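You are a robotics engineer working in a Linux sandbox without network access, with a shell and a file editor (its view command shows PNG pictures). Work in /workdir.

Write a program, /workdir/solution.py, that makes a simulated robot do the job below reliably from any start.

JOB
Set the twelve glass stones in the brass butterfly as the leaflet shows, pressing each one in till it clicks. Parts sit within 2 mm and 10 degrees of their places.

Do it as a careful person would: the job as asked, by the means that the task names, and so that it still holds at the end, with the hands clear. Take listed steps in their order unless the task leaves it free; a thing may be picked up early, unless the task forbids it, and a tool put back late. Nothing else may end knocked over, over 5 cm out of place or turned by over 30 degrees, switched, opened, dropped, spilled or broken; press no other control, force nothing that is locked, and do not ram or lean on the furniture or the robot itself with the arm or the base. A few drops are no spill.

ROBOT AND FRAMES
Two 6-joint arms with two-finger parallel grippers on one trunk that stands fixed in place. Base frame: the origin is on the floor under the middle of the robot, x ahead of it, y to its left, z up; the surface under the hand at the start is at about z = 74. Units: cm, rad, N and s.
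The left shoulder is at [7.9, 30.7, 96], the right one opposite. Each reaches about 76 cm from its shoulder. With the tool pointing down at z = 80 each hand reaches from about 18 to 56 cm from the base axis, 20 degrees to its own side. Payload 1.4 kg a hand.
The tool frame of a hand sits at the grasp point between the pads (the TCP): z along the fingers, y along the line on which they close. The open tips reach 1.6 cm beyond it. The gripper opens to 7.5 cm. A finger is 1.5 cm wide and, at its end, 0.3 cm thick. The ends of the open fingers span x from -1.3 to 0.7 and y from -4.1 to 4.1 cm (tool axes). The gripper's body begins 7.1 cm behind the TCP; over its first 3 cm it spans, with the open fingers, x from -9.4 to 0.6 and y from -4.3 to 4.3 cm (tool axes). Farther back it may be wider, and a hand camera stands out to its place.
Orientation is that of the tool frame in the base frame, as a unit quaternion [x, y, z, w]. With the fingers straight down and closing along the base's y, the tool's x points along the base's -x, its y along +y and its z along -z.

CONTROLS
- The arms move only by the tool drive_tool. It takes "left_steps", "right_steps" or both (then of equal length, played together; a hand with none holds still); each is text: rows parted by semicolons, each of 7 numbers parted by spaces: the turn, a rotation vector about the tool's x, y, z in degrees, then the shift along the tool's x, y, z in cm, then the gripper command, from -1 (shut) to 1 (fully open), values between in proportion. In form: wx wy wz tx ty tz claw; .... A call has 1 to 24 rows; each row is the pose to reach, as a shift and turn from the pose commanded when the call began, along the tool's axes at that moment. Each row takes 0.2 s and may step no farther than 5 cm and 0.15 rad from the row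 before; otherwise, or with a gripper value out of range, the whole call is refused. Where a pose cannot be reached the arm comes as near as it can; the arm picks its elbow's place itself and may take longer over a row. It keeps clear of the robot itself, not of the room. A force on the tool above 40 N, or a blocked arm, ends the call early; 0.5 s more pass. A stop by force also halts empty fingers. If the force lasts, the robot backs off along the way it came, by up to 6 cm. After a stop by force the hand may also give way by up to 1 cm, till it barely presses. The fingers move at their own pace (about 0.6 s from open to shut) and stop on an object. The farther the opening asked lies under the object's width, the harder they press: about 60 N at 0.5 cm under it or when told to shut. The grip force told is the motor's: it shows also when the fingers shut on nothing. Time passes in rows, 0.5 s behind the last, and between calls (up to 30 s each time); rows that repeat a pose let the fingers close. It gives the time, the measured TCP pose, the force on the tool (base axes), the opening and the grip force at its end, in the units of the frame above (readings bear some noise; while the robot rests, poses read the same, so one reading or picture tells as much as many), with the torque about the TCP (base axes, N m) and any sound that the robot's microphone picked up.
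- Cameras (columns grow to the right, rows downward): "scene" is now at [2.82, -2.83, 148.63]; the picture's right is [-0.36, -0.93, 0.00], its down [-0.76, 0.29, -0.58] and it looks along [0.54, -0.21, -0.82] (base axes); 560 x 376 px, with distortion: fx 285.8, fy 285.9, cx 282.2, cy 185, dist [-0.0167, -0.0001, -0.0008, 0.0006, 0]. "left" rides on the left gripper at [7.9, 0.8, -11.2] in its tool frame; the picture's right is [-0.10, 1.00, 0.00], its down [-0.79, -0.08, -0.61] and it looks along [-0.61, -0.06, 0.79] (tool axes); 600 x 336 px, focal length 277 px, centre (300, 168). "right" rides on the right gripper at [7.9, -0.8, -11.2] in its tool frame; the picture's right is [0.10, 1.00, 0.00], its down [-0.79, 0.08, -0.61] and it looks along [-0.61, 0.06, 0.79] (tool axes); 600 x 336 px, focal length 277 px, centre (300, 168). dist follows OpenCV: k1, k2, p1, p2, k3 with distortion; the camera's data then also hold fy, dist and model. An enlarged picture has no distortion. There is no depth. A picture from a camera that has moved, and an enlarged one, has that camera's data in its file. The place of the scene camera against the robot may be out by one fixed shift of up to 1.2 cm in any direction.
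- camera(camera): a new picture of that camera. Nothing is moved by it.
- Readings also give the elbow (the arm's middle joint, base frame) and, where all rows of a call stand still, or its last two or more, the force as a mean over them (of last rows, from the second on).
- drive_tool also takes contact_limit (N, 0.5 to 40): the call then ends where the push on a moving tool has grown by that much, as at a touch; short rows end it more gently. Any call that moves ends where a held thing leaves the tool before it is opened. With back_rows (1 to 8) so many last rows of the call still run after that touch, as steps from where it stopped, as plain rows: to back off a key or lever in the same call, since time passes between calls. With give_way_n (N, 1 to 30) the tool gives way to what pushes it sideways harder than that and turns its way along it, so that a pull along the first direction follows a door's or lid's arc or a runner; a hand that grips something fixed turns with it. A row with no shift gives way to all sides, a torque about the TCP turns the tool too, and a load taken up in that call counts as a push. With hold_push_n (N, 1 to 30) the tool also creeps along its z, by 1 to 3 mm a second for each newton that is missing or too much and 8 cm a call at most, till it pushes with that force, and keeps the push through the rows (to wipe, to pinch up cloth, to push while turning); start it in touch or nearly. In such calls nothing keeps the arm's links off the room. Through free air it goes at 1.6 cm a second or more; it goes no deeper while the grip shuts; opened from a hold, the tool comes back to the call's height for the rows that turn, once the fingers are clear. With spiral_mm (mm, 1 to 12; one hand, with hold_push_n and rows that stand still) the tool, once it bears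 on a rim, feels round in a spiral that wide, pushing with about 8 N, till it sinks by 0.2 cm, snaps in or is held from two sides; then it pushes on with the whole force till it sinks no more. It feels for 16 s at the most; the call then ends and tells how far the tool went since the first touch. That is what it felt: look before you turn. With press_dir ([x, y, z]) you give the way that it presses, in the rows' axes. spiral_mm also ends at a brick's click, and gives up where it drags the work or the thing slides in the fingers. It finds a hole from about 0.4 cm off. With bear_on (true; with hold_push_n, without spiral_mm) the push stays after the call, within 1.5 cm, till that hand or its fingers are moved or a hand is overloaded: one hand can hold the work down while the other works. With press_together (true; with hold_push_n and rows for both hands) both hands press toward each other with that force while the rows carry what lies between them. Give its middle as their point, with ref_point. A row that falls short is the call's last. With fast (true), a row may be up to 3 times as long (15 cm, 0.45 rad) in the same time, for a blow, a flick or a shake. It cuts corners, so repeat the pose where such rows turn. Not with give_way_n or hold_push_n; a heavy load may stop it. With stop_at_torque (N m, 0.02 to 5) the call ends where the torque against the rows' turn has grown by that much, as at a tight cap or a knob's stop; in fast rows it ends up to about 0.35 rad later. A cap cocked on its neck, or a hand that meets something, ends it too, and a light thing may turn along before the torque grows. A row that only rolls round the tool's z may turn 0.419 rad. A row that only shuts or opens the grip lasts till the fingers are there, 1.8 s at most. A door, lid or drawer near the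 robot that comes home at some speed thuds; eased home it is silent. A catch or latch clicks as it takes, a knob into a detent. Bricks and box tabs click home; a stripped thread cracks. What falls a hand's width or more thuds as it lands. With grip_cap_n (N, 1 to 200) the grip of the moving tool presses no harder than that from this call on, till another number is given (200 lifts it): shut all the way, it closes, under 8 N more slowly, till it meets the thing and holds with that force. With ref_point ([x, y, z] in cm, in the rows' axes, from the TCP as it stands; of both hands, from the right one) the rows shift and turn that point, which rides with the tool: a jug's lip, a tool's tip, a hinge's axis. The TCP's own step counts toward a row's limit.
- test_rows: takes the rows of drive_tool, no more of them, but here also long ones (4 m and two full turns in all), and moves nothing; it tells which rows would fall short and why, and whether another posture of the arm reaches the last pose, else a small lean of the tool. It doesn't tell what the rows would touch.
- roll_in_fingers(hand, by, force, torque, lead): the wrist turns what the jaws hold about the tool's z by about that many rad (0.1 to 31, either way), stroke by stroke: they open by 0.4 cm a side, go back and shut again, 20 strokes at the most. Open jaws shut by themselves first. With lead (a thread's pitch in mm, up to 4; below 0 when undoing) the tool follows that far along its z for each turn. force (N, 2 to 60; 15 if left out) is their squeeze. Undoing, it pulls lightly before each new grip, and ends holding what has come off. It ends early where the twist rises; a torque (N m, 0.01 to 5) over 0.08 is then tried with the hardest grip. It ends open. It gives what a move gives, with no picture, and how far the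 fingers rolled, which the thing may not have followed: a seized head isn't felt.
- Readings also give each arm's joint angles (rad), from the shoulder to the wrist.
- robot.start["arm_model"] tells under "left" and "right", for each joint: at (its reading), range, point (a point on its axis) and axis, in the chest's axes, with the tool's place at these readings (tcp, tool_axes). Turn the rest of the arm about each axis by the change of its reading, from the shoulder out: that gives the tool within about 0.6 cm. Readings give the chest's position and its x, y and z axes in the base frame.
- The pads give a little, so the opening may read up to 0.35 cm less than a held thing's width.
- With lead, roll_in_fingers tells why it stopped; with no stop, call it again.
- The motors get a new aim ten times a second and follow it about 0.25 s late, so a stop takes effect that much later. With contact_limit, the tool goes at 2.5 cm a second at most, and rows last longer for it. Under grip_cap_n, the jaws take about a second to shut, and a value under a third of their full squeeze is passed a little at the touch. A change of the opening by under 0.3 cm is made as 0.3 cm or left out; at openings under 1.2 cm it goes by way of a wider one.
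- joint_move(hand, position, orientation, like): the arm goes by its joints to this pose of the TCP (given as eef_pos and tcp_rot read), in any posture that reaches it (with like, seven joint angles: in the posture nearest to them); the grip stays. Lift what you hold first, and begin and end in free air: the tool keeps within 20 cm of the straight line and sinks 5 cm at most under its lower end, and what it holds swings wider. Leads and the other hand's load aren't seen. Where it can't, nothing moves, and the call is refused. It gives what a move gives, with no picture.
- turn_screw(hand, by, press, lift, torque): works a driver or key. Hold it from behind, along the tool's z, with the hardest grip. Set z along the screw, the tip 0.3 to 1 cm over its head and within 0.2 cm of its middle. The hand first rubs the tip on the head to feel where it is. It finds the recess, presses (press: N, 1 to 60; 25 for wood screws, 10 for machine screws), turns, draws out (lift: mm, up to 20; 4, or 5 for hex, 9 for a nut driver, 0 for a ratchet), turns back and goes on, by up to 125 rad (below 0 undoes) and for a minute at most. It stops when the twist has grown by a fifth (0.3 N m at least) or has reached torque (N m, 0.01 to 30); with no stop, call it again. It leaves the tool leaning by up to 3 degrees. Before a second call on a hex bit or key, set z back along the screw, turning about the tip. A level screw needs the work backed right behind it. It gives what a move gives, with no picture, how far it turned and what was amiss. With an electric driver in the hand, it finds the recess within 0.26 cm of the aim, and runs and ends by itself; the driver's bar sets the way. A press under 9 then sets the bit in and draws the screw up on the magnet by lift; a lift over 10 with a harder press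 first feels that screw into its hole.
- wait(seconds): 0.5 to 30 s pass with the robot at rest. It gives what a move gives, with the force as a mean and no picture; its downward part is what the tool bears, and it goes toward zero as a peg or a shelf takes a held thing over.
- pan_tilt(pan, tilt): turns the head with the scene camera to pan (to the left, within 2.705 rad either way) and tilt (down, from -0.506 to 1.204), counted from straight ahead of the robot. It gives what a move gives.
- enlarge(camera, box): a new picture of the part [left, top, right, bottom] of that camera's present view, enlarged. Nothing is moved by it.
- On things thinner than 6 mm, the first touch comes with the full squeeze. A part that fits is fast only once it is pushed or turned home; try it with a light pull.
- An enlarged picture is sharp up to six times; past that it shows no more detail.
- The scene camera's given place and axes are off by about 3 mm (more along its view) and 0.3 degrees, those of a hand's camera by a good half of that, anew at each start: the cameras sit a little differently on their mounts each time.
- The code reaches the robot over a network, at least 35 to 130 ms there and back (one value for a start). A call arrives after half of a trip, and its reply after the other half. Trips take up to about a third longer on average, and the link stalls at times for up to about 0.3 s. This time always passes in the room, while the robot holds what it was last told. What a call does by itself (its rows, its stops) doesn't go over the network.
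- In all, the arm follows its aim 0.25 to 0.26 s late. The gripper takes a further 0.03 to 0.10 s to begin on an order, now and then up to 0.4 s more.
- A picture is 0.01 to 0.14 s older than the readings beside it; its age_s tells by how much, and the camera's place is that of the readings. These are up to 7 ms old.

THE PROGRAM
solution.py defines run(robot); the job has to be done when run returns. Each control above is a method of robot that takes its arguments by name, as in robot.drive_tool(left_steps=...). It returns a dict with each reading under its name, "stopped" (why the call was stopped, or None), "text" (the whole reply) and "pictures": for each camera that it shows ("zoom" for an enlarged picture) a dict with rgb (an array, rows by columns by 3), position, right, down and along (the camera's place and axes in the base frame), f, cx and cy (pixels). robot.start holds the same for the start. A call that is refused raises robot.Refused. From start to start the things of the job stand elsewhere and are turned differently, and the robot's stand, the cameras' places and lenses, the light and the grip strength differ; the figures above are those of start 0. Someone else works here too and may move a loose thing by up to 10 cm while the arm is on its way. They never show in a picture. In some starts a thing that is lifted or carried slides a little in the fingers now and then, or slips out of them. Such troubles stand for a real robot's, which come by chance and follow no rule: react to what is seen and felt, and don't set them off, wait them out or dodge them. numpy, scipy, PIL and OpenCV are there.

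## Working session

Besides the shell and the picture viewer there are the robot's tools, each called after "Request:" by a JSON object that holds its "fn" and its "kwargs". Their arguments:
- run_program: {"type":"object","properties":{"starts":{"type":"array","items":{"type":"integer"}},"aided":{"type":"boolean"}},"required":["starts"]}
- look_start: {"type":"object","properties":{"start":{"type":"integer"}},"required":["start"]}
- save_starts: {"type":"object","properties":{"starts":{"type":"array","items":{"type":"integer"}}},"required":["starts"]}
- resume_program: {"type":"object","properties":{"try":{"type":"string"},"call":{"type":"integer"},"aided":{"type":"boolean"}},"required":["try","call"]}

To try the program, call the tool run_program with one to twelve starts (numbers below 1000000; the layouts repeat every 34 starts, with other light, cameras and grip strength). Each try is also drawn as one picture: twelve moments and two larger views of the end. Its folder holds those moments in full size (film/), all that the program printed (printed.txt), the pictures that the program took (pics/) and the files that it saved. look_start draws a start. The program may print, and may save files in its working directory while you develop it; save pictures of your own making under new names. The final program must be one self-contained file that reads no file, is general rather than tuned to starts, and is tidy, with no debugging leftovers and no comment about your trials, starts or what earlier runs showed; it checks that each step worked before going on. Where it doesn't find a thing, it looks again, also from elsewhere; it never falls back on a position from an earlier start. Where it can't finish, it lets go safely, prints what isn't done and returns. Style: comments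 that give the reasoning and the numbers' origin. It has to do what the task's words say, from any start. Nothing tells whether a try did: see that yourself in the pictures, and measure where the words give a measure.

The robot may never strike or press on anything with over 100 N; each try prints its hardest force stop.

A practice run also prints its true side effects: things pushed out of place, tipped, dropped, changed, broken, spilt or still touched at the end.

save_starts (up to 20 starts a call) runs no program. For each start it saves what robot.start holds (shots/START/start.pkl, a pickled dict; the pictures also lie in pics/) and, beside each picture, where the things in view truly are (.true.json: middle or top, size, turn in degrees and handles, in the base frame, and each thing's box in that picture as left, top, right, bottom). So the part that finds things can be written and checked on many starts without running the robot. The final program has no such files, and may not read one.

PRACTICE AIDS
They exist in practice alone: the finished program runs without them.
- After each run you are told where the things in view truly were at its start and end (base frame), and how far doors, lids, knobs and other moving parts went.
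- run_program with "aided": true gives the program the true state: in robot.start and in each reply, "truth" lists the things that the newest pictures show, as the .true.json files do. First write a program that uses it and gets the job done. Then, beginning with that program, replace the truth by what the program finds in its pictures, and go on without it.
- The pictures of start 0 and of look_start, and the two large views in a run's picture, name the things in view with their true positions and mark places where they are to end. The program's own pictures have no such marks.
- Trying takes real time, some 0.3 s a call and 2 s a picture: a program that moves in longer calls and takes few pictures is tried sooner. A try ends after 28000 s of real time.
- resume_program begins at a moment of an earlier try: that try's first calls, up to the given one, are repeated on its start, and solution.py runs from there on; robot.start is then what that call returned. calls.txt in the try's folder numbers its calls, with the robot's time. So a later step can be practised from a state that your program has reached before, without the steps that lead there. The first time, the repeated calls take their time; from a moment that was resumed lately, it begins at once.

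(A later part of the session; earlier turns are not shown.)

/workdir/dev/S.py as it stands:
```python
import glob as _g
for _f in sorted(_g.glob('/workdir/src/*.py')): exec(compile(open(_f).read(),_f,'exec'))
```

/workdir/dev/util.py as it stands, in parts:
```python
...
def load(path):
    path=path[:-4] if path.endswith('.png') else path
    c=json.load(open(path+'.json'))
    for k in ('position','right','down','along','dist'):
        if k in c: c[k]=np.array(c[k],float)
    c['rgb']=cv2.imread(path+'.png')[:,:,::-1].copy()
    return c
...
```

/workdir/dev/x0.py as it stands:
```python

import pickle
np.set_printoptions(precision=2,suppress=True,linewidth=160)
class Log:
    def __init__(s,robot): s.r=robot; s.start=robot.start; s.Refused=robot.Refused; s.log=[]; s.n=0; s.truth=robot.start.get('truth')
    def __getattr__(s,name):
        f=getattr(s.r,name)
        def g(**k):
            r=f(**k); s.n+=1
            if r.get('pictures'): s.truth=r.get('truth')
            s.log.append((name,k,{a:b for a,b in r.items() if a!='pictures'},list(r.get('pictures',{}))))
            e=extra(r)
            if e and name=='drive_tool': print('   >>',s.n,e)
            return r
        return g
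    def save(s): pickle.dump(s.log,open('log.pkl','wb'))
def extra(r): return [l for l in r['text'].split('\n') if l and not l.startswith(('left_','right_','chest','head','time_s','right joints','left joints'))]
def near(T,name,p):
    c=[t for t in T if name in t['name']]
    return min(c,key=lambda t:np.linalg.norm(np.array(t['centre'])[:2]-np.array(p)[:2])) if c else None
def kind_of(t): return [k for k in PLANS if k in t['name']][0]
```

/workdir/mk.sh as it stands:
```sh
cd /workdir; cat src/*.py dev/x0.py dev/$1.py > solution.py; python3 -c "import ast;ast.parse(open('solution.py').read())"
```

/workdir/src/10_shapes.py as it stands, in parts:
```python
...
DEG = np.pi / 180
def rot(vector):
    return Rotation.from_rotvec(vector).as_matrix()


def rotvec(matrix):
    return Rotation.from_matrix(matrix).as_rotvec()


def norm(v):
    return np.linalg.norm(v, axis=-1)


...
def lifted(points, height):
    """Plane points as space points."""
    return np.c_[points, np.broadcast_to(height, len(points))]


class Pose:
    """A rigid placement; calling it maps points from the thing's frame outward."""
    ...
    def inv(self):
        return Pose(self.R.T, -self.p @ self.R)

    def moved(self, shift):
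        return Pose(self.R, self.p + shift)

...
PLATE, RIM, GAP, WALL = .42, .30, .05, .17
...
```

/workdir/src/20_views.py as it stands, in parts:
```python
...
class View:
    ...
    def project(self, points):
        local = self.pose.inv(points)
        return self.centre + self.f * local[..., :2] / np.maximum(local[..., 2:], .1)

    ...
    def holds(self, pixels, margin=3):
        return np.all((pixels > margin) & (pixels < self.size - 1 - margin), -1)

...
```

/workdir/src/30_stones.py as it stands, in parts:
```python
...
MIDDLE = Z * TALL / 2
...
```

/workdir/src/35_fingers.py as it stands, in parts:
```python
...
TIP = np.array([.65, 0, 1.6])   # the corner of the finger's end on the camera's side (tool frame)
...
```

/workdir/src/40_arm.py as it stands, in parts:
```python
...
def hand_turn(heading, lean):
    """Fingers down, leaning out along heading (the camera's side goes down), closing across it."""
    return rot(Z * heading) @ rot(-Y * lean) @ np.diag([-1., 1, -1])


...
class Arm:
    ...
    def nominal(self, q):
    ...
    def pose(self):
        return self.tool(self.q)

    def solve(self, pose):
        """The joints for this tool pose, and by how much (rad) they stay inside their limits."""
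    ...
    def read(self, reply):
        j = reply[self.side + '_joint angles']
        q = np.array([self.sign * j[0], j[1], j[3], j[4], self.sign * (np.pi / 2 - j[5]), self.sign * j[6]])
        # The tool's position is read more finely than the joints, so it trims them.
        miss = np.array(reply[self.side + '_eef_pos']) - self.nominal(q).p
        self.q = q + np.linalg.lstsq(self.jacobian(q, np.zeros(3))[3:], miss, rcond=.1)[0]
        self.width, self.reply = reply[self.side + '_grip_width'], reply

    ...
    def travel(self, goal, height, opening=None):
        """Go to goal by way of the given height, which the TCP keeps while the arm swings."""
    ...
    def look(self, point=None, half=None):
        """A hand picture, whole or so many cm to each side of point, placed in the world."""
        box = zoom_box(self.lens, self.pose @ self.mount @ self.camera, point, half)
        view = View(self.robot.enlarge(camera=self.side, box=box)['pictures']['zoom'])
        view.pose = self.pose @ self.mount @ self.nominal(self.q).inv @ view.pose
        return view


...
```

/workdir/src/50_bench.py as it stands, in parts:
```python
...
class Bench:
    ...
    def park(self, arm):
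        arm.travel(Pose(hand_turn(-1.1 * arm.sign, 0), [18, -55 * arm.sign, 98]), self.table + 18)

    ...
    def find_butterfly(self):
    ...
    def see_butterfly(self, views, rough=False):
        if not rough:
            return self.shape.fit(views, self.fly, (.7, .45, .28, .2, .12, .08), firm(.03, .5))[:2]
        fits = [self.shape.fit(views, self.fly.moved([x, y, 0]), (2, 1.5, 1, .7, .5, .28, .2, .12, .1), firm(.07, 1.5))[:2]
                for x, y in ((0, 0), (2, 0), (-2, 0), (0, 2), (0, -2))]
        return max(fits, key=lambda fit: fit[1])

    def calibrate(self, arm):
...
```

```bash
cd /workdir; cat > dev/t8.py <<'E'
import sys; sys.path.insert(0,'dev')
from util import *
from S import *
class R: pass
rb=R(); rb.start=pickle.load(open('shots/11/start.pkl','rb')); A=Arm(rb,'right')
L=pickle.load(open('runs/006_start11/log.pkl','rb')); C=pickle.load(open('runs/006_start11/cmds.pkl','rb'))
q0=A.solve(Pose(*C[59][1:]))[0]
for j in (1,2,3):
    s=''
    for n,Rr,p in C[50+18*j:68+18*j]:
        A.read(L[n-1][2]); s+=' %.0f/%.0f'%(1000*(A.solve(Pose(Rr,p))[0][j]-q0[j]),1000*(A.q[j]-q0[j]))
    print(j+1,s)
np.set_printoptions(precision=1)
out=pickle.load(open('dev/fit_hand.pkl','rb'))
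for d in sorted(glob.glob('runs/008_start*')):
    L=pickle.load(open(d+'/log.pkl','rb')); D=[]
    for f,t,Rr,p,sc in out:
        if not f.startswith(d+'/') or sc<.45 or t['tilt']>2 or Rr[2,2]<.98: continue
        n=int(f[-12:-9]); last=[l for l in L[:n-2] if l[0]=='drive_tool'][-1][2]; A.read(last)
        D.append((A.q,A.nominal(A.q).inv@Pose(Rr,p),np.array(t['centre'])))
    if len(D)<5: continue
    def f(x):
        o=[]
        for q,T,c in D:
            W=A.nominal(q+x[:6]).moved(x[6:9])@T; o.append(np.r_[(W(MIDDLE)-c)/.2,W.R[:2,2]/.04])
        return np.array(o)
    s='%s %d raw tip err %s'%(d[9:],len(D),np.mean([rot(-Z*q[0])@((A.nominal(q)@T)(MIDDLE)-c) for q,T,c in D],0))
    for sh in (1e-3,1.):
        r=least_squares(lambda x:np.r_[f(x).ravel(),x[:6]/.05,x[6:]/sh],np.zeros(9),loss='soft_l1')
        s+=' | %s %s rms %.2f'%(r.x[:6]/DEG,r.x[6:] if sh>.1 else '',f(r.x)[:,:3].std()*.2)
    print(s)
E
python3 dev/t8.py
```

```text
2  4/-6 8/-7 12/-6 16/2 20/7 16/7 12/7 8/7 4/7 0/7 -4/6 -8/6 -12/6 -16/3 -12/3 -8/3 -4/4 0/3
3  4/10 8/9 12/15 16/20 20/20 16/19 12/19 8/11 4/11 0/10 -4/6 -8/1 -12/-11 -16/-12 -12/-11 -8/-10 -4/-8 0/7
4  6/-3 12/14 18/14 24/14 30/33 24/29 18/15 12/17 6/3 0/3 -6/-11 -12/-10 -18/-25 -24/-21 -18/-22 -12/-21 -6/-5 0/-6
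start10 5 raw tip err [0.2 0.1 0.1] | [-0.7  0.5 -0.7  0.9  1.1 -0.2]  rms 0.18 | [-0.7  0.4 -0.1  0.5  1.1 -0. ] [0.2 0.2 0.2] rms 0.18
start15 8 raw tip err [ 0.2  0.2 -0.3] | [ 0.1  0.  -0.9  1.2 -0.7 -0.2]  rms 0.16 | [ 0.3  0.6 -1.1  0.6 -0.7 -0.1] [-0.2 -0.3  0.3] rms 0.13
start27 6 raw tip err [ 0.2  0.  -0.3] | [ 0.3 -0.1 -0.6  1.1 -0.8  0.4]  rms 0.13 | [ 0.3 -0.2 -0.7  1.3 -0.8  0.5] [-0.   0.1 -0.1] rms 0.13
start29 8 raw tip err [-0.  -0.2  0. ] | [ 0.2  0.1 -0.1  0.   0.1 -0.1]  rms 0.11 | [ 0.3  0.1 -0.1 -0.   0.2 -0. ] [ 0.  -0.1  0. ] rms 0.11
start3 5 raw tip err [-0.2  0.5 -0.1] | [-0.2 -0.4  0.   0.1 -0.9  0.2]  rms 0.18 | [-0.4  0.1  1.3 -1.  -0.8  0.1] [0.5 0.2 0.8] rms 0.12
start30 6 raw tip err [0.8 0.  0.3] | [ 0.3  0.1  0.7  0.4  0.4 -0.9]  rms 0.52 | [-0.2  1.5  1.6 -0.7 -0.  -0. ] [0.8 0.3 1.2] rms 0.48
start6 6 raw tip err [0.3 0.1 0.1] | [ 0.2  0.9 -0.9  1.1 -0.5  0.4]  rms 0.32 | [ 0.9  1.5 -0.9  0.7 -0.5  0.6] [ 0.1 -0.5  0.4] rms 0.29
start9 9 raw tip err [-0.5 -0.4 -0.3] | [ 0.9 -0.5 -0.  -0.6 -0.4 -0.2]  rms 0.35 | [ 1.2  0.   0.7 -1.9 -0.5 -0. ] [ 0.1 -0.2  0.7] rms 0.35
```

```bash
cd /workdir; cat > dev/x2.py <<'E'
def run(robot):
    robot=Log(robot); B=Bench(robot)
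    try: go(B,robot)
    finally: robot.save()
def go(B,robot):
    for a in B.arms: B.park(a)
    B.find_butterfly(); B.look(); T=robot.truth
    arm=B.arms[0]; B.calibrate(arm); rng=np.random.default_rng(0); data=[]
    ts=B.fly.p-Z*(PLATE-.35)-near(T,'butterfly',[0,0])['centre']
    S=[t for t in T if 'stone' in t['name'] and t['tilt']<2 and norm(np.array(t['centre'])-B.fly.p)<24]
    k=0
    for i in range(5000):
        t=S[k%len(S)]; P=np.array(t['centre'])+ts; d=B.fly.p-P
        h=rng.uniform(-1.8,1.8); R=hand_turn(h,rng.uniform(-5,42)*DEG)
        goal=Pose(R,P-R@TIP+Z*2.5-R[:,2]*rng.uniform(0,3)+R[:,0]*.5); q,m=arm.solve(goal)
        cam=goal@arm.camera; arm.lens.pose=cam
        vis=arm.lens.holds(arm.lens.project(B.fly(lifted(B.shape.outline,0))))&(cam.inv(B.fly(lifted(B.shape.outline,0)))[:,2]>5)
        if m<.1 or vis.mean()<.6 or norm(cam.p[:2])<24 or q[0]>.95 or cam.p[2]<B.table+5:
            if i%300==299: k+=1
            continue
        arm.travel(goal,B.table+8,7.5); k+=1
        v=arm.look(); n=robot.n; F,sup=B.see_butterfly([v],rough=True); arm.look(P,2.6)
        data.append((n,arm.q,(arm.pose.inv@F).R,(arm.pose.inv@F).p,sup,t))
        if len(data)>=26: break
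    pickle.dump((data,B.fly.R,B.fly.p,ts,arm.mount.R,arm.mount.p,arm.offsets,arm.shift),open('data.pkl','wb'))
    arm.travel(Pose(hand_turn(0,.2),[36,-25,86]),86)
    def test(poses):
        s=arm.nominal(arm.aim).inv
        r=robot.test_rows(right_steps=';'.join(' '.join('%.3f'%v for v in (*rotvec((s@p).R)/DEG,*(s@p).p,1)) for p in poses)); return r
    r=test([Pose(hand_turn(.4,.35),[x,-20,77]) for x in (34,30,27,24,21)]); print({k:v for k,v in r.items() if k!='truth'})
    r=test([Pose(hand_turn(.4,.35),[34,-20,77])]); print(r['text'])
    r=robot.joint_move(hand='right',position=list(map(float,arm.nominal(arm.q).p)),orientation=list(map(float,Rotation.from_matrix(arm.nominal(arm.q).R).as_quat()))); print(extra(r),r['right_eef_pos'],arm.nominal(arm.q).p,r['time_s'],arm.reply['time_s'])
E
sh mk.sh x2
```

```text
(no output)
```

Request:
{"fn": "run_program", "kwargs": {"starts": [9,17,5], "aided": true}}

```text
start 9: the program crashed; ended at 225 s after 155 calls; force stops 1, the hardest at 51 N; side effects: fly board is still touched; picture: runs/010_start9/film.png
truly, at the start (base frame, cm): brass butterfly middle [45.1, -26.8, 74.3], turned 95.0 degrees; oval purple stone middle [48.7, -9.0, 74.7], turned -1.0 degrees; long black stone middle [47.1, -16.9, 74.9], turned 20.0 degrees; large round blue stone middle [46.3, -0.7, 74.7], turned 66.0 degrees; large round blue stone middle [41.3, -23.2, 75.4], turned -45.0 degrees; square pink stone middle [35.1, -5.2, 74.7], turned -27.0 degrees; square pink stone middle [32.0, -28.7, 74.7], turned -41.0 degrees; medium round red stone middle [33.5, -22.6, 74.7], turned -49.0 degrees; medium round red stone middle [29.9, -39.0, 74.7], turned 97.0 degrees; six-sided green stone middle [34.9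, 10.6, 74.7], turned 107.0 degrees; six-sided green stone middle [43.4, -9.2, 74.7], turned 19.0 degrees; small round white stone middle [26.1, 0.8, 75.5], turned -57.0 degrees; small round white stone middle [40.5, -3.6, 74.7], turned -92.0 degrees; ladybird figure middle [34.7, 33.4, 77.4], turned -90.0 degrees; brass candle holder middle [28.7, 33.4, 75.6], turned -90.0 degrees; cream candle middle [40.7, 33.4, 77.9], turned -90.0 degrees
truly, at the end (base frame, cm): brass butterfly middle [45.1, -26.8, 74.3], turned 95.0 degrees; long black stone middle [47.1, -16.9, 74.9], turned 20.0 degrees; large round blue stone middle [46.3, -0.7, 74.7], turned 66.0 degrees; square pink stone middle [35.3, -5.2, 74.7], turned -23.0 degrees; square pink stone middle [32.0, -28.7, 74.7], turned -41.0 degrees; medium round red stone middle [33.5, -22.6, 74.7], turned -49.0 degrees; six-sided green stone middle [36.8, 10.2, 74.7], turned 84.0 degrees; small round white stone middle [32.8, 5.2, 75.5], turned -63.0 degrees; small round white stone middle [40.5, -3.6, 74.7], turned -92.0 degrees; beige bead board middle [28.3, -4.9, 74.4], turned -96.0 degrees; brass candle holder middle [28.7, 17.5, 75.6], turned -90.0 degrees; daisy figure middle [34.7, 17.5, 77.1], turned -90.0 degrees; cream candle middle [40.7, 17.5, 77.9], turned -90.0 degrees; brass candle holder middle [28.7, 22.8, 75.6], turned -90.0 degrees; fir figure middle [34.7, 22.8, 77.5], turned -90.0 degrees; cream candle middle [40.7, 22.8, 77.9], turned -90.0 degrees
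truly, parts that move: pink mailer left wall top turns from 90 (shut) to 0 (open) degrees: -0 at the start, -0 to -0 on the way, -0 at the end; pink mailer left inner wall turns from 90 (shut) to 0 (open) degrees: -0 at the start, -0 to -0 on the way, -0 at the end; pink mailer left outer wall turns from 90 (shut) to 0 (open) degrees: -0 at the start, -0 to -0 on the way, -0 at the end; pink mailer left front ear turns from 90 (shut) to 0 (open) degrees: -0 at the start, -0 to -0 on the way, -0 at the end
t its end (1 is at the shoulder); short by 0.8 cm and 0.035 rad)']
   >> 142 ['right hand out of reach, approached as far as the arm can: row 3 (row 3: joint 4 at its end (1 is at the shoulder); short by 0.3 cm and 0.017 rad)']
   >> 143 ['right hand out of reach, approached as far as the arm can: row 12 (row 12: joint 4 at its end (1 is at the shoulder); short by 0.5 cm and 0.017 rad)']
   >> 144 ["right hand out of reach, approached as far as the arm can: row 12 (row 12: the arm would meet the robot's body; short by 0.9 cm and 0.035 rad)"]
   >> 145 ["right hand out of reach, approached as far as the arm can: row 1 (row 1: the arm would meet the robot's body; short by 0.9 cm and 0.035 rad)"]
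   >> 148 ['right hand out of reach, approached as far as the arm can: row 8 (row 8: joint 6 at its end (1 is at the shoulder); short by 0.6 cm and 0.035 rad)']
   >> 150 ['right hand out of reach, approached as far as the arm can: row 1 (row 1: joint 6 at its end (1 is at the shoulder); short by 1.3 cm and 0.07 rad)']
   >> 151 ['right hand out of reach, approached as far as the arm can: row 1 (row 1: joint 6 at its end (1 is at the shoulder); short by 2.2 cm and 0.07 rad)']
   >> 154 ['right hand out of reach, approached as far as the arm can: row 1 (row 1: joint 6 at its end (1 is at the shoulder); short by 2.3 cm and 0.087 rad)']
   >> 155 ['stops so far: 1, the hardest at 51 N', 'stopped in row 2 (right hand): the force on the tool passed its limit at 51 N (the readings are from after the stop); the commanded pose is now the measured one']
Traceback (most recent call last):
  File "solution.py", line 748, in run
    try: go(B,robot)
         ~~^^^^^^^^^
  File "solution.py", line 766, in go
    arm.travel(goal,B.table+8,7.5); k+=1
    ~~~~~~~~~~^^^^^^^^^^^^^^^^^^^^
  File "solution.py", line 600, in travel
    self.follow(path, opening)
    ~~~~~~~~~~~^^^^^^^^^^^^^^^
  File "solution.py", line 580, in follow
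    self.drive(path[1:] + ahead, opening)
    ~~~~~~~~~~^^^^^^^^^^^^^^^^^^^^^^^^^^^
  File "solution.py", line 574, in drive
    raise Stopped(self.reply['stopped'])
<run_path>.Stopped: stopped in row 2 (right hand): the force on the tool passed its limit at 51 N (the readings are from after the stop); the commanded pose is now the measured one

start 17: the program ran to its end; ended at 214 s after 148 calls; force stops 0; side effects: none; picture: runs/010_start17/film.png
truly, at the start (base frame, cm): brass butterfly middle [55.9, -7.1, 74.3], turned -95.0 degrees; oval purple stone middle [35.0, -34.6, 74.7], turned -155.0 degrees; long black stone middle [53.3, -14.7, 75.0], turned 139.0 degrees; large round blue stone middle [52.9, 12.8, 74.7], turned 160.0 degrees; large round blue stone middle [60.2, -27.3, 74.7], turned 10.0 degrees; square pink stone middle [46.9, -11.5, 75.0], turned -30.0 degrees; square pink stone middle [40.3, -6.7, 75.5], turned -16.0 degrees; medium round red stone middle [45.9, -7.8, 74.9], turned 37.0 degrees; medium round red stone middle [27.4, -3.3, 74.7], turned -168.0 degrees; six-sided green stone middle [42.4, -2.6, 74.7], turned -147.0 degrees; six-sided green stone middle [56.7, -5.2, 75.0], turned 161.0 degrees; small round white stone middle [27.2, -10.7, 74.7], turned -100.0 degrees; small round white stone middle [36.5, -4.3, 75.5], turned -77.0 degrees; beige bead board middle [34.7, -8.0, 74.4], turned -90.0 degrees; brass candle holder middle [38.7, 22.5, 75.6], turned -90.0 degrees; daisy figure middle [44.7, 22.5, 77.1], turned -90.0 degrees
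truly, at the end (base frame, cm): brass butterfly middle [55.9, -7.1, 74.3], turned -95.0 degrees; oval purple stone middle [35.0, -34.6, 74.7], turned -155.0 degrees; long black stone middle [53.3, -14.7, 75.0], turned 139.0 degrees; large round blue stone middle [52.9, 12.8, 74.7], turned 160.0 degrees; large round blue stone middle [60.2, -27.3, 74.7], turned 10.0 degrees; square pink stone middle [46.9, -11.5, 75.0], turned -30.0 degrees; square pink stone middle [40.3, -6.7, 75.5], turned -16.0 degrees; medium round red stone middle [45.9, -7.8, 74.9], turned 37.0 degrees; medium round red stone middle [27.4, -3.3, 74.7], turned -168.0 degrees; six-sided green stone middle [42.4, -2.6, 74.7], turned -147.0 degrees; six-sided green stone middle [56.7, -5.2, 75.0], turned 161.0 degrees; small round white stone middle [27.2, -10.7, 74.7], turned -100.0 degrees; small round white stone middle [36.5, -4.3, 75.5], turned -77.0 degrees; bracelet box middle [44.7, -39.5, 74.9], turned -4.0 degrees; beige bead board middle [34.7, -8.0, 74.4], turned -90.0 degrees; pink mailer left inner wall middle [39.7, -49.6, 74.1], turned to -0.0 degrees (shut 90.0, open 0.0)
truly, parts that move: pink mailer front wall turns from 90 (shut) to 0 (open) degrees: 0 at the start, 0 to 0 on the way, 0 at the end; pink mailer left wall top turns from 90 (shut) to 0 (open) degrees: -0 at the start, -0 to -0 on the way, -0 at the end; pink mailer left inner wall turns from 90 (shut) to 0 (open) degrees: -0 at the start, -0 to -0 on the way, -0 at the end; pink mailer left front ear turns from 90 (shut) to 0 (open) degrees: -0 at the start, -0 to -0 on the way, -0 at the end
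right 1086 0.95 [ 0.2  1.1  0.2  4.3 -1.2 -2. ] [ 1.59  0.69 -0.29] [0.1  0.09 0.24] 0.2
right 977 0.93 [ 0.1  1.   0.2  4.4 -1.1 -2.2] [ 1.61  0.85 -0.34] [0.11 0.08 0.23] 0.5
right 891 0.9 [-0.1  0.3  0.4  5.1 -1.  -2.5] [ 1.7   1.09 -0.88] [0.11 0.09 0.21] 1.7
right 773 0.86 [ 0.1  0.2  0.4  5.1 -1.1 -2.3] [ 1.78  1.02 -0.89] [0.09 0.09 0.22] 1.4
right 1019 0.85 [ 0.   0.4  0.2  5.1 -1.  -2.4] [ 1.65  1.01 -0.87] [0.09 0.09 0.23] 3.5
{'stopped': None, 'text': "right hand would fall short: row 3, 4, 5 (row 3: the arm would meet the robot's body; short by 2.0 cm and 0.0 rad; no clear posture reaches the last pose from here; it does with the tool turned by [-0.105, 0.244, 0.0] rad about the base axes)", 'right hand would fall short': "row 3, 4, 5 (row 3: the arm would meet the robot's body; short by 2.0 cm and 0.0 rad; no clear posture reaches the last pose from here; it does with the tool turned by [-0.105, 0.244, 0.0] rad about the base axes)", 'pictures': {}}
every row is in reach
[] [36.64, -25.12, 87.36] [ 36.71 -25.22  87.47] 213.8 212.9

start 5: the program ran to its end; ended at 183 s after 150 calls; force stops 0; side effects: none; picture: runs/010_start5/film.png
truly, at the start (base frame, cm): brass butterfly middle [55.5, 3.8, 74.3], turned -105.0 degrees; oval purple stone middle [61.6, -7.2, 75.1], turned -135.0 degrees; long black stone middle [57.9, -15.5, 74.7], turned 158.0 degrees; large round blue stone middle [27.3, -24.6, 75.1], turned -169.0 degrees; large round blue stone middle [53.2, -8.7, 74.7], turned -64.0 degrees; square pink stone middle [25.6, -16.4, 74.7], turned -101.0 degrees; square pink stone middle [31.5, 23.9, 74.7], turned 22.0 degrees; medium round red stone middle [27.7, -11.5, 75.0], turned 133.0 degrees; medium round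 red stone middle [45.7, -3.7, 74.9], turned -167.0 degrees; six-sided green stone middle [40.0, 14.5, 74.7], turned 55.0 degrees; six-sided green stone middle [27.7, -3.7, 75.1], turned 145.0 degrees; small round white stone middle [46.1, -15.0, 74.7], turned 22.0 degrees; small round white stone middle [53.9, -15.0, 74.7], turned -88.0 degrees; brass candle holder middle [38.7, 22.5, 75.6], turned -90.0 degrees; daisy figure middle [44.7, 22.5, 77.1], turned -90.0 degrees; brass candle holder middle [38.7, 27.8, 75.6], turned -90.0 degrees
truly, at the end (base frame, cm): brass butterfly middle [55.5, 3.8, 74.3], turned -105.0 degrees; oval purple stone middle [61.6, -7.2, 75.1], turned -135.0 degrees; long black stone middle [57.9, -15.5, 74.7], turned 158.0 degrees; large round blue stone middle [27.3, -24.6, 75.1], turned -169.0 degrees; large round blue stone middle [53.2, -8.7, 74.7], turned -64.0 degrees; square pink stone middle [25.6, -16.4, 74.7], turned -101.0 degrees; square pink stone middle [31.5, 23.9, 74.7], turned 22.0 degrees; medium round red stone middle [27.7, -11.5, 75.0], turned 133.0 degrees; medium round red stone middle [45.7, -3.7, 74.9], turned -167.0 degrees; six-sided green stone middle [40.0, 14.5, 74.7], turned 55.0 degrees; six-sided green stone middle [27.7, -3.7, 75.1], turned 145.0 degrees; small round white stone middle [46.1, -15.0, 74.7], turned 22.0 degrees; small round white stone middle [55.4, -20.8, 74.7], turned -94.0 degrees; beige bead board middle [34.6, -9.4, 74.4], turned -91.0 degrees; bracelet box middle [44.7, -39.5, 74.9], turned -4.0 degrees; pink mailer left inner wall middle [39.7, -49.6, 74.1], turned to -0.0 degrees (shut 90.0, open 0.0)
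truly, parts that move: pink mailer left outer wall turns from 90 (shut) to 0 (open) degrees: -0 at the start, -0 to -0 on the way, -0 at the end; pink mailer left inner wall turns from 90 (shut) to 0 (open) degrees: -0 at the start, -0 to -0 on the way, -0 at the end; pink mailer left front ear turns from 90 (shut) to 0 (open) degrees: -0 at the start, -0 to -0 on the way, -0 at the end; pink mailer front wall turns from 90 (shut) to 0 (open) degrees: 0 at the start, 0 to 0 on the way, 0 at the end
right 996 0.93 [-0.2  0.1 -0.  -1.  -0.4 -1.1] [ 0.49 -0.08 -0.07] [-0.3   0.1  -0.01] 0.1
right 996 0.88 [-0.1  0.1 -0.  -1.  -0.5 -1. ] [ 0.54 -0.12 -0.09] [-0.3   0.12 -0.05] 0.5
right 934 0.83 [-0.2 -0.   0.3 -1.2 -0.4 -1.2] [ 0.44  0.01 -0.03] [-0.29  0.11 -0.04] 0.9
right 779 0.8 [ 0.1  0.   0.3 -1.3 -0.5 -1. ] [ 0.57 -0.12  0.  ] [-0.28  0.1  -0.04] 1.2
right 953 0.78 [ 0.1  0.   0.3 -1.3 -0.5 -1. ] [ 0.59 -0.12 -0.02] [-0.29  0.1  -0.05] 1.3
{'stopped': None, 'text': "right hand would fall short: row 3, 4, 5 (row 3: the arm would meet the robot's body; short by 2.0 cm and 0.0 rad; no clear posture reaches the last pose from here; it does with the tool turned by [-0.105, 0.244, 0.0] rad about the base axes)", 'right hand would fall short': "row 3, 4, 5 (row 3: the arm would meet the robot's body; short by 2.0 cm and 0.0 rad; no clear posture reaches the last pose from here; it does with the tool turned by [-0.105, 0.244, 0.0] rad about the base axes)", 'pictures': {}}
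every row is in reach
[] [35.03, -24.73, 86.19] [ 35.03 -24.75  86.21] 183.1 182.3
```

```bash
cd /workdir; cat > dev/t9.py <<'E'
import sys; sys.path.insert(0,'dev')
from util import *
from S import *
class R: pass
rb=R(); rb.start=pickle.load(open('shots/11/start.pkl','rb')); A=Arm(rb,'right')
np.set_printoptions(precision=2)
for s in (17,5):
    data,FR,Fp,ts,MR,Mp,off,sh=pickle.load(open(f'runs/010_start{s}/data.pkl','rb')); F=Pose(FR,Fp)
    D=[(q,F@Pose(Rr,p).inv) for n,q,Rr,p,sup,t in data if sup>300]; print(s,len(D),len(data),'scene shift',ts)
    def f(x):
        return np.array([(lambda a:np.r_[rotvec(a.R@b.R.T)/DEG/2,a.p-b.p])(A.nominal(q+x[:6]).moved(x[6:9])@Pose(rot(x[12:15]),x[9:12])) for q,b in D])
    for name,sig in (('joints+shift',[.05]*6+[1]*3+[1e-4]*6),('+toolshift',[.05]*6+[1]*6+[1e-5]*3),('+toolrot',[.05]*6+[1]*6+[.05]*3)):
        sig=np.array(sig); r=least_squares(lambda x:np.r_[f(x*sig).ravel()/.1,x],np.zeros(15),loss='soft_l1'); x=r.x*sig
        print('  ',name,'rms',(1.48*np.median(np.abs(f(x)),0)*[2,2,2,1,1,1]),x[:6]/DEG,x[6:9],x[9:12],x[12:]/DEG)
    print('   online',np.median(np.abs(f(np.r_[off,sh,np.zeros(6)])),0)*1.48,np.abs(f(np.r_[off,sh,np.zeros(6)])).max(0))
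E
python3 dev/t9.py
```

```text
17 26 26 scene shift [-0.34  0.84 -0.82]
   joints+shift rms [0.24 0.4  0.32 0.28 0.15 0.15] [ 0.6   0.68  0.2   5.07 -1.13 -1.85] [ 1.9   0.7  -0.73] [-0.  0.  0.] [-0. -0. -0.]
   +toolshift rms [0.26 0.38 0.33 0.43 0.14 0.15] [ 0.55  0.82 -0.49  5.61 -1.12 -1.92] [ 1.6   0.54 -0.73] [-0.02  0.18  0.18] [-0. -0. -0.]
   +toolrot rms [0.26 0.35 0.33 0.44 0.14 0.15] [ 0.37  0.8  -0.34  5.55 -1.16 -1.  ] [ 1.59  0.71 -0.69] [-0.02  0.11  0.17] [-0.18 -0.1  -1.08]
   online [0.13 0.16 0.14 0.27 0.18 0.17] [0.23 0.53 0.29 2.15 0.58 0.68]
5 26 26 scene shift [ 0.92 -0.09 -0.23]
   joints+shift rms [0.16 0.11 0.09 0.04 0.07 0.05] [ 0.24  0.31  0.66 -1.88 -0.63 -0.82] [ 0.66 -0.19  0.36] [ 0.  0. -0.] [-0.  0. -0.]
   +toolshift rms [0.16 0.11 0.09 0.04 0.1  0.04] [ 0.24  0.27  0.67 -1.85 -0.63 -0.82] [ 0.74 -0.16  0.27] [ 0.04  0.04 -0.1 ] [-0.  0. -0.]
   +toolrot rms [0.13 0.1  0.09 0.04 0.1  0.04] [ 0.22  0.25  0.67 -1.87 -0.65 -0.41] [ 0.71 -0.14  0.25] [ 0.04  0.   -0.1 ] [-0.06  0.04 -0.41]
   online [0.1  0.06 0.05 0.06 0.1  0.07] [0.12 0.14 0.1  0.11 0.17 0.13]
```

```bash
cd /workdir; cat >> dev/t9.py <<'E'
    def g(x):
        o=[]
        for q,b in D:
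            Rr=A.nominal(q+x[:6]).R; p=A.nominal(q+x[12:18]).p+x[6:9]+Rr@x[9:12]+rot(Z*q[0])@x[18:21]; o.append(np.r_[rotvec(Rr@b.R.T)/DEG/2,p-b.p])
        return np.array(o)
    for name,sig in (('split',[.05]*6+[1]*3+[1e-4]*3+[.05]*6+[1e-4]*3),('split+tool',[.05]*6+[1]*6+[.05]*6+[1e-4]*3),('split+radial',[.05]*6+[1]*3+[1e-4]*3+[.05]*6+[2]*3),('rot only',[.05]*6+[1]*3+[1e-4]*3+[1e-5]*6+[1e-4]*3)):
        sig=np.array(sig); r=least_squares(lambda x:np.r_[g(x*sig).ravel()/.1,x],np.zeros(21),loss='soft_l1'); x=r.x*sig
        print('  ',name,'rms',(1.48*np.median(np.abs(g(x)),0)*[2,2,2,1,1,1]),x[:6]/DEG,x[6:9],x[9:12],x[12:18]/DEG,x[18:])
    if s==17:
        for (q,b),e in list(zip(D,g(x)))[:26]: print(q,rot(-Z*q[0])@e[:3]*2,rot(-Z*q[0])@(b.p-ts-A.nominal(q).p))
E
python3 dev/t9.py | grep -v 'joints+\|+tool[sr]'
```

```text
17 26 26 scene shift [-0.34  0.84 -0.82]
   online [0.13 0.16 0.14 0.27 0.18 0.17] [0.23 0.53 0.29 2.15 0.58 0.68]
   split rms [0.28 0.35 0.31 0.26 0.14 0.19] [ 0.37  1.95  1.95  1.95 -1.1  -2.09] [2.14 0.93 0.04] [-0. -0. -0.] [ 1.    2.88 -1.88  7.77 -2.54 -0.26] [-0. -0.  0.]
   split+tool rms [0.28 0.35 0.31 0.25 0.15 0.19] [ 0.37  1.95  1.95  1.95 -1.1  -2.09] [ 2.12  0.92 -0.06] [-0.05 -0.02 -0.06] [ 0.96  2.91 -1.99  7.89 -2.44  0.  ] [-0. -0. -0.]
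   split+radial rms [0.28 0.35 0.31 0.34 0.2  0.14] [ 0.37  1.95  1.95  1.95 -1.1  -2.09] [ 2.13  1.28 -0.18] [ 0. -0. -0.] [ 1.33  2.4  -3.42  7.36 -1.41 -0.37] [-1.47 -0.88 -0.75]
   rot only rms [0.28 0.35 0.31 0.6  0.5  0.53] [ 0.37  1.95  1.95  1.95 -1.1  -2.09] [-0.27 -0.51 -1.59] [-0.  0.  0.] [ 0.  0.  0.  0. -0.  0.] [-0. -0. -0.]
[ 0.33  1.01  1.04  0.86  0.04 -0.12] [-0.18 -0.21 -0.18] [-1.09 -0.55 -0.56]
[-0.01  1.26  0.47  1.32  0.38 -1.56] [-0.2  -0.83 -0.43] [-2.05  0.49 -1.22]
[ 0.58  0.58  1.76  0.46 -0.47  1.16] [-0.09  0.16  0.21] [-0.71 -1.41 -0.69]
[ 0.59  0.72  1.51  0.76 -0.01  0.45] [0.29 0.1  0.25] [-0.65 -1.59 -0.23]
[ 0.89  0.82  1.43  0.86 -0.68  1.7 ] [0.15 0.02 0.42] [-1.04 -1.92 -0.49]
[ 0.57  1.27  0.5   1.17 -0.46  1.38] [-0.63 -0.92 -0.48] [-2.35  0.27 -1.38]
[0.73 0.31 2.18 0.08 0.02 0.03] [ 0.34 -0.03  0.04] [-0.73 -1.96 -1.19]
[ 0.36  0.68  1.65  0.28 -0.15  0.39] [-0.18  0.11 -0.03] [-0.37 -0.94 -0.98]
[ 0.06  1.16  0.73  1.    0.17 -0.73] [-0.28 -0.51 -0.3 ] [-1.59  0.23 -0.95]
[ 0.56  0.85  1.28  0.94 -0.04 -1.02] [-0.06  0.25  0.26] [-0.34 -1.42 -0.12]
[0.54 0.81 1.36 0.92 0.05 0.61] [0.13 0.32 0.08] [-0.51 -1.35 -0.08]
[ 0.8   0.52  1.95  0.13 -0.42  0.77] [ 0.17 -0.12 -0.03] [-0.97 -1.89 -1.21]
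[ 0.47  1.    0.96  0.73 -0.02  0.13] [-0.03 -0.55 -0.34] [-1.25 -0.54 -1.27]
[ 0.67  0.35  2.2   0.01  0.23 -0.35] [ 0.46 -0.06 -0.03] [-0.57 -1.72 -1.25]
[ 0.4   1.09  0.89  1.06  0.01 -0.88] [-0.35 -0.31 -0.19] [-1.15 -0.35 -0.43]
[ 0.03  1.04  0.94  0.86  0.24 -0.78] [-0.26 -0.28 -0.26] [-1.12  0.21 -0.96]
[ 0.36  0.61  1.68  0.55  0.36 -0.99] [0.27 0.3  0.12] [-0.12 -1.02 -0.65]
[0.5  0.59 1.68 0.77 0.04 1.64] [0.21 0.25 0.37] [-0.59 -1.18 -0.63]
[ 0.64  0.78  1.43  0.87 -0.15  1.83] [0.11 0.2  0.42] [-0.8  -1.48 -0.58]
[ 0.56  0.95  1.23  0.44 -0.39  0.77] [-0.09 -0.2  -0.2 ] [-0.77 -1.08 -1.24]
[ 0.62  0.53  1.81  0.7  -0.01  1.86] [0.41 0.14 0.22] [-0.77 -1.27 -0.78]
[ 0.36  0.76  1.45  0.54 -0.18  0.62] [-0.14  0.21 -0.08] [-0.43 -0.8  -0.73]
[-0.03  0.92  1.22  0.6   0.42 -0.86] [-0.13  0.06  0.  ] [-0.47  0.25 -0.9 ]
[ 0.66  0.74  1.57  0.74 -0.69  1.61] [-0.07  0.19  0.27] [-0.68 -1.43 -0.39]
[ 0.66  0.37  2.27 -0.22 -0.12  0.24] [ 0.24  0.01 -0.4 ] [-0.61 -1.6  -1.47]
[0.62 1.   1.01 1.07 0.03 0.45] [ 0.13 -0.16  0.1 ] [-1.17 -1.15 -0.25]
5 26 26 scene shift [ 0.92 -0.09 -0.23]
   online [0.1  0.06 0.05 0.06 0.1  0.07] [0.12 0.14 0.1  0.11 0.17 0.13]
   split rms [0.16 0.1  0.09 0.04 0.08 0.04] [ 0.31 -0.31 -0.31 -0.31 -0.65 -0.76] [ 0.75 -0.19  0.47] [ 0. -0. -0.] [ 0.16  0.45  0.64 -1.77 -0.33 -0.37] [0. 0. 0.]
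   split+tool rms [0.16 0.1  0.09 0.04 0.08 0.03] [ 0.31 -0.31 -0.31 -0.31 -0.65 -0.76] [ 0.79 -0.13  0.36] [ 0.03 -0.03 -0.11] [ 0.16  0.45  0.56 -1.67 -0.36  0.  ] [ 0. -0.  0.]
   split+radial rms [0.16 0.1  0.09 0.03 0.08 0.03] [ 0.31 -0.31 -0.31 -0.31 -0.65 -0.76] [ 0.71 -0.22  0.1 ] [ 0. -0. -0.] [ 0.1   0.45  0.74 -1.65 -0.32 -0.26] [0.15 0.06 0.43]
   rot only rms [0.16 0.1  0.09 0.09 0.09 0.09] [ 0.31 -0.31 -0.31 -0.31 -0.65 -0.76] [ 0.96 -0.07 -0.09] [ 0. -0. -0.] [ 0. -0. -0. -0.  0. -0.] [ 0.  0. -0.]
```

```bash
cd /workdir; cat > dev/t10.py <<'E'
exec(open('dev/t9.py').read().split("for s in (17,5)")[0])
for s in (17,5):
    data,FR,Fp,ts,MR,Mp,off,sh=pickle.load(open(f'runs/010_start{s}/data.pkl','rb')); F=Pose(FR,Fp)
    D=[(q,F@Pose(Rr,p).inv) for n,q,Rr,p,sup,t in data if sup>300]
    def grav(q):
        _,q2,q3,q4,q5,q6=q
        t4=np.sin(q2+q3+q4); t3=np.sin(q2+q3-.24); return np.array([0,np.sin(q2)+.8*t3+.2*t4,t3+.25*t4,t4,np.sin(q5),0])
    def f(x):
        return np.array([(lambda a:np.r_[rotvec(a.R@b.R.T)/DEG/2,a.p-b.p])(A.nominal(q+x[:6]+x[9:15]*grav(q)+x[15:21]*(q-D[0][0])).moved(x[6:9])) for q,b in D])
    for name,sig in (('base',[.05]*6+[2]*3+[1e-5]*12),('wide',[.5]*6+[9]*3+[1e-5]*12),('grav',[.05]*6+[2]*3+[.03]*6+[1e-5]*6),('gain',[.05]*6+[2]*3+[1e-5]*6+[.02]*6)):
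        sig=np.array(sig); r=least_squares(lambda x:np.r_[f(x*sig).ravel()/.1,x],np.zeros(21)); x=r.x*sig
        print(s,name,'rms',f(x).std(0)*[2,2,2,1,1,1],x[:6]/DEG,x[6:9],x[9:15]/DEG,x[15:]/DEG)
    print([int(d[4]) for d in data]); print('scene yaw',rotvec(FR)/DEG,Fp)
E
python3 dev/t10.py
```

```text
17 base rms [0.19 0.38 0.27 0.49 0.36 0.21] [ 0.74  1.4  -3.42  8.1  -1.18 -1.72] [ 1.1   0.31 -1.67] [-0.  0.  0.  0.  0.  0.] [-0.  0. -0.  0.  0.  0.]
17 wide rms [0.19 0.38 0.27 0.49 0.36 0.21] [ 0.75  1.38 -3.49  8.19 -1.18 -1.72] [ 1.1   0.3  -1.71] [0. 0. 0. 0. 0. 0.] [-0.  0. -0.  0.  0.  0.]
17 grav rms [0.35 0.29 0.27 0.36 0.3  0.17] [ 0.67 -9.57  2.66 12.98 -1.15 -1.81] [ 1.57  0.62 -5.15] [-0.    4.7  -7.85  2.48  0.13  0.  ] [-0.  0. -0.  0.  0.  0.]
17 gain rms [0.27 0.23 0.31 0.35 0.28 0.14] [ 0.84  0.07 -5.79 11.88 -1.18 -1.81] [ 1.03  0.36 -3.87] [-0. -0. -0.  0. -0.  0.] [-1.55  2.75  0.58 -0.71 -0.3  -0.11]
[799, 752, 983, 730, 682, 886, 623, 935, 468, 720, 550, 691, 876, 623, 767, 493, 824, 674, 740, 816, 600, 934, 533, 666, 638, 662]
scene yaw [ -0.    -0.   -95.31] [55.56 -6.26 73.55]
5 base rms [0.13 0.11 0.1  0.04 0.08 0.04] [ 0.23  0.34  0.64 -1.89 -0.62 -0.82] [ 0.65 -0.19  0.37] [ 0.  0.  0.  0. -0. -0.] [-0.  0. -0. -0. -0.  0.]
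5 wide rms [0.13 0.11 0.1  0.04 0.08 0.04] [ 0.23  0.35  0.65 -1.92 -0.62 -0.81] [ 0.65 -0.19  0.39] [-0.  0.  0.  0. -0.  0.] [-0.  0. -0. -0. -0.  0.]
5 grav rms [0.09 0.06 0.09 0.04 0.08 0.04] [ 0.19 -1.57  1.01 -1.31 -0.55 -0.85] [ 0.74 -0.11 -0.24] [-0.    0.65 -0.28  0.5  -0.37 -0.  ] [ 0.  0.  0.  0. -0. -0.]
5 gain rms [0.1  0.07 0.09 0.04 0.08 0.04] [ 0.18 -0.59  0.82 -1.05 -0.76 -0.87] [ 0.77 -0.1  -0.38] [-0.  0.  0.  0. -0.  0.] [ 0.04  0.54 -0.08 -0.36 -0.34  0.01]
[830, 515, 709, 541, 480, 574, 774, 692, 788, 615, 524, 586, 857, 638, 772, 621, 671, 703, 891, 523, 854, 616, 480, 573, 812, 684]
scene yaw [  -0.     -0.   -104.94] [56.42  3.71 74.14]
```

```bash
cd /workdir; cat > dev/t10.py <<'E'
exec(open('dev/t9.py').read().split("for s in (17,5)")[0])
for s in (17,):
    data,FR,Fp,ts,MR,Mp,off,sh=pickle.load(open(f'runs/010_start{s}/data.pkl','rb')); F=Pose(FR,Fp)
    D=[(q,F@Pose(Rr,p).inv) for n,q,Rr,p,sup,t in data if sup>300]
    def f(x):
        return np.array([(lambda a:np.r_[rotvec(a.R@b.R.T)/DEG/2,a.p+x[9:].reshape(3,3)@(a.p-Fp)-b.p])(A.nominal(q+x[:6]).moved(x[6:9])) for q,b in D])
    sig=np.array([.05]*6+[2]*3+[.05]*9); r=least_squares(lambda x:np.r_[f(x*sig).ravel()/.1,x],np.zeros(18)); x=r.x*sig
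    print(s,'rms',f(x).std(0)*[2,2,2,1,1,1],x[:6]/DEG,x[6:9],x[9:]*100)
    x[9:]=0; sig[9:]=1e-6;  r=least_squares(lambda x:np.r_[f(x*sig).ravel()/.1,x],np.zeros(18),loss='cauchy'); x=r.x*sig; print(x[:6]/DEG,x[6:9])
    for i in np.argsort([q[2] for q,b in D]):
        q,b=D[i]; e=f(x)[i]; print(i,q,b.p.round(0),rot(-Z*q[0])@e[:3]*2,rot(-Z*q[0])@e[3:])
E
python3 dev/t10.py
```

```text
17 rms [0.18 0.37 0.26 0.33 0.2  0.17] [ 0.41  2.62 -4.44  7.75 -1.08 -2.06] [ 0.47  0.35 -0.99] [-3.36  0.44 -1.55  5.13 -0.99  6.53 -0.29 -0.35 -3.7 ]
[ 0.45 -0.03  1.85  3.99 -1.12 -2.02] [ 2.28  0.99 -0.57]
1 [-0.01  1.26  0.47  1.32  0.38 -1.56] [ 58. -27.  80.] [-0.22 -0.83 -0.41] [ 2.37 -0.23  0.56]
5 [ 0.57  1.27  0.5   1.17 -0.46  1.38] [53. -3. 79.] [-0.64 -0.97 -0.47] [ 2.09 -1.48  0.62]
8 [ 0.06  1.16  0.73  1.    0.17 -0.73] [ 58. -26.  78.] [-0.29 -0.53 -0.29] [ 1.76 -0.27  0.24]
14 [ 0.4   1.09  0.89  1.06  0.01 -0.88] [ 52. -13.  78.] [-0.37 -0.33 -0.18] [ 1.16 -0.59  0.13]
15 [ 0.03  1.04  0.94  0.86  0.24 -0.78] [ 58. -27.  79.] [-0.27 -0.29 -0.25] [ 1.24 -0.17  0.11]
12 [ 0.47  1.    0.96  0.73 -0.02  0.13] [54. -5. 81.] [-0.03 -0.57 -0.34] [ 1.07 -0.59  0.21]
25 [0.62 1.   1.01 1.07 0.03 0.45] [42. -2. 80.] [ 0.11 -0.18  0.11] [ 0.68 -0.38  0.05]
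0 [ 0.33  1.01  1.04  0.86  0.04 -0.12] [ 52. -14.  78.] [-0.19 -0.23 -0.18] [ 0.95 -0.27  0.03]
22 [-0.03  0.92  1.22  0.6   0.42 -0.86] [ 59. -27.  79.] [-0.13  0.06  0.01] [ 0.55 -0.02 -0.22]
19 [ 0.56  0.95  1.23  0.44 -0.39  0.77] [55. -4. 78.] [-0.08 -0.25 -0.19] [ 0.35 -0.18 -0.01]
9 [ 0.56  0.85  1.28  0.94 -0.04 -1.02] [ 47. -10.  81.] [-0.08  0.22  0.27] [ 0.12  0.09 -0.1 ]
10 [0.54 0.81 1.36 0.92 0.05 0.61] [40. -6. 80.] [0.1  0.3  0.09] [-0.01 -0.02 -0.1 ]
18 [ 0.64  0.78  1.43  0.87 -0.15  1.83] [42. -2. 79.] [0.09 0.17 0.43] [ 0.02  0.07 -0.08]
4 [ 0.89  0.82  1.43  0.86 -0.68  1.7 ] [41. -0. 79.] [ 0.13 -0.05  0.45] [0.02 0.03 0.15]
21 [ 0.36  0.76  1.45  0.54 -0.18  0.62] [ 52. -13.  80.] [-0.14  0.17 -0.07] [ 0.09 -0.06 -0.23]
3 [ 0.59  0.72  1.51  0.76 -0.01  0.45] [40. -6. 80.] [0.27 0.07 0.26] [ 0.03  0.11 -0.12]
23 [ 0.66  0.74  1.57  0.74 -0.69  1.61] [45. -9. 79.] [-0.09  0.12  0.29] [ 0.01 -0.05 -0.03]
7 [ 0.36  0.68  1.65  0.28 -0.15  0.39] [ 52. -14.  79.] [-0.17  0.08 -0.02] [ 0.04  0.05 -0.19]
16 [ 0.36  0.61  1.68  0.55  0.36 -0.99] [ 47. -12.  81.] [0.26 0.3  0.13] [-0.08  0.15 -0.22]
17 [0.5  0.59 1.68 0.77 0.04 1.64] [40. -6. 81.] [0.19 0.23 0.38] [-0.02  0.05 -0.04]
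2 [ 0.58  0.58  1.76  0.46 -0.47  1.16] [ 45. -10.  80.] [-0.09  0.1   0.22] [ 0.03  0.03 -0.17]
20 [ 0.62  0.53  1.81  0.7  -0.01  1.86] [36. -4. 81.] [0.39 0.12 0.23] [-0.06 -0.14  0.04]
11 [ 0.8   0.52  1.95  0.13 -0.42  0.77] [40. -2. 79.] [ 0.18 -0.18 -0.01] [-0.02  0.    0.06]
6 [0.73 0.31 2.18 0.08 0.02 0.03] [35. -5. 81.] [ 0.35 -0.05  0.04] [-0.07  0.13  0.  ]
13 [ 0.67  0.35  2.2   0.01  0.23 -0.35] [36. -5. 79.] [ 0.47 -0.06 -0.02] [-0.09  0.04  0.03]
24 [ 0.66  0.37  2.27 -0.22 -0.12  0.24] [39. -6. 79.] [ 0.26 -0.03 -0.39] [-0.07 -0.07  0.06]
```

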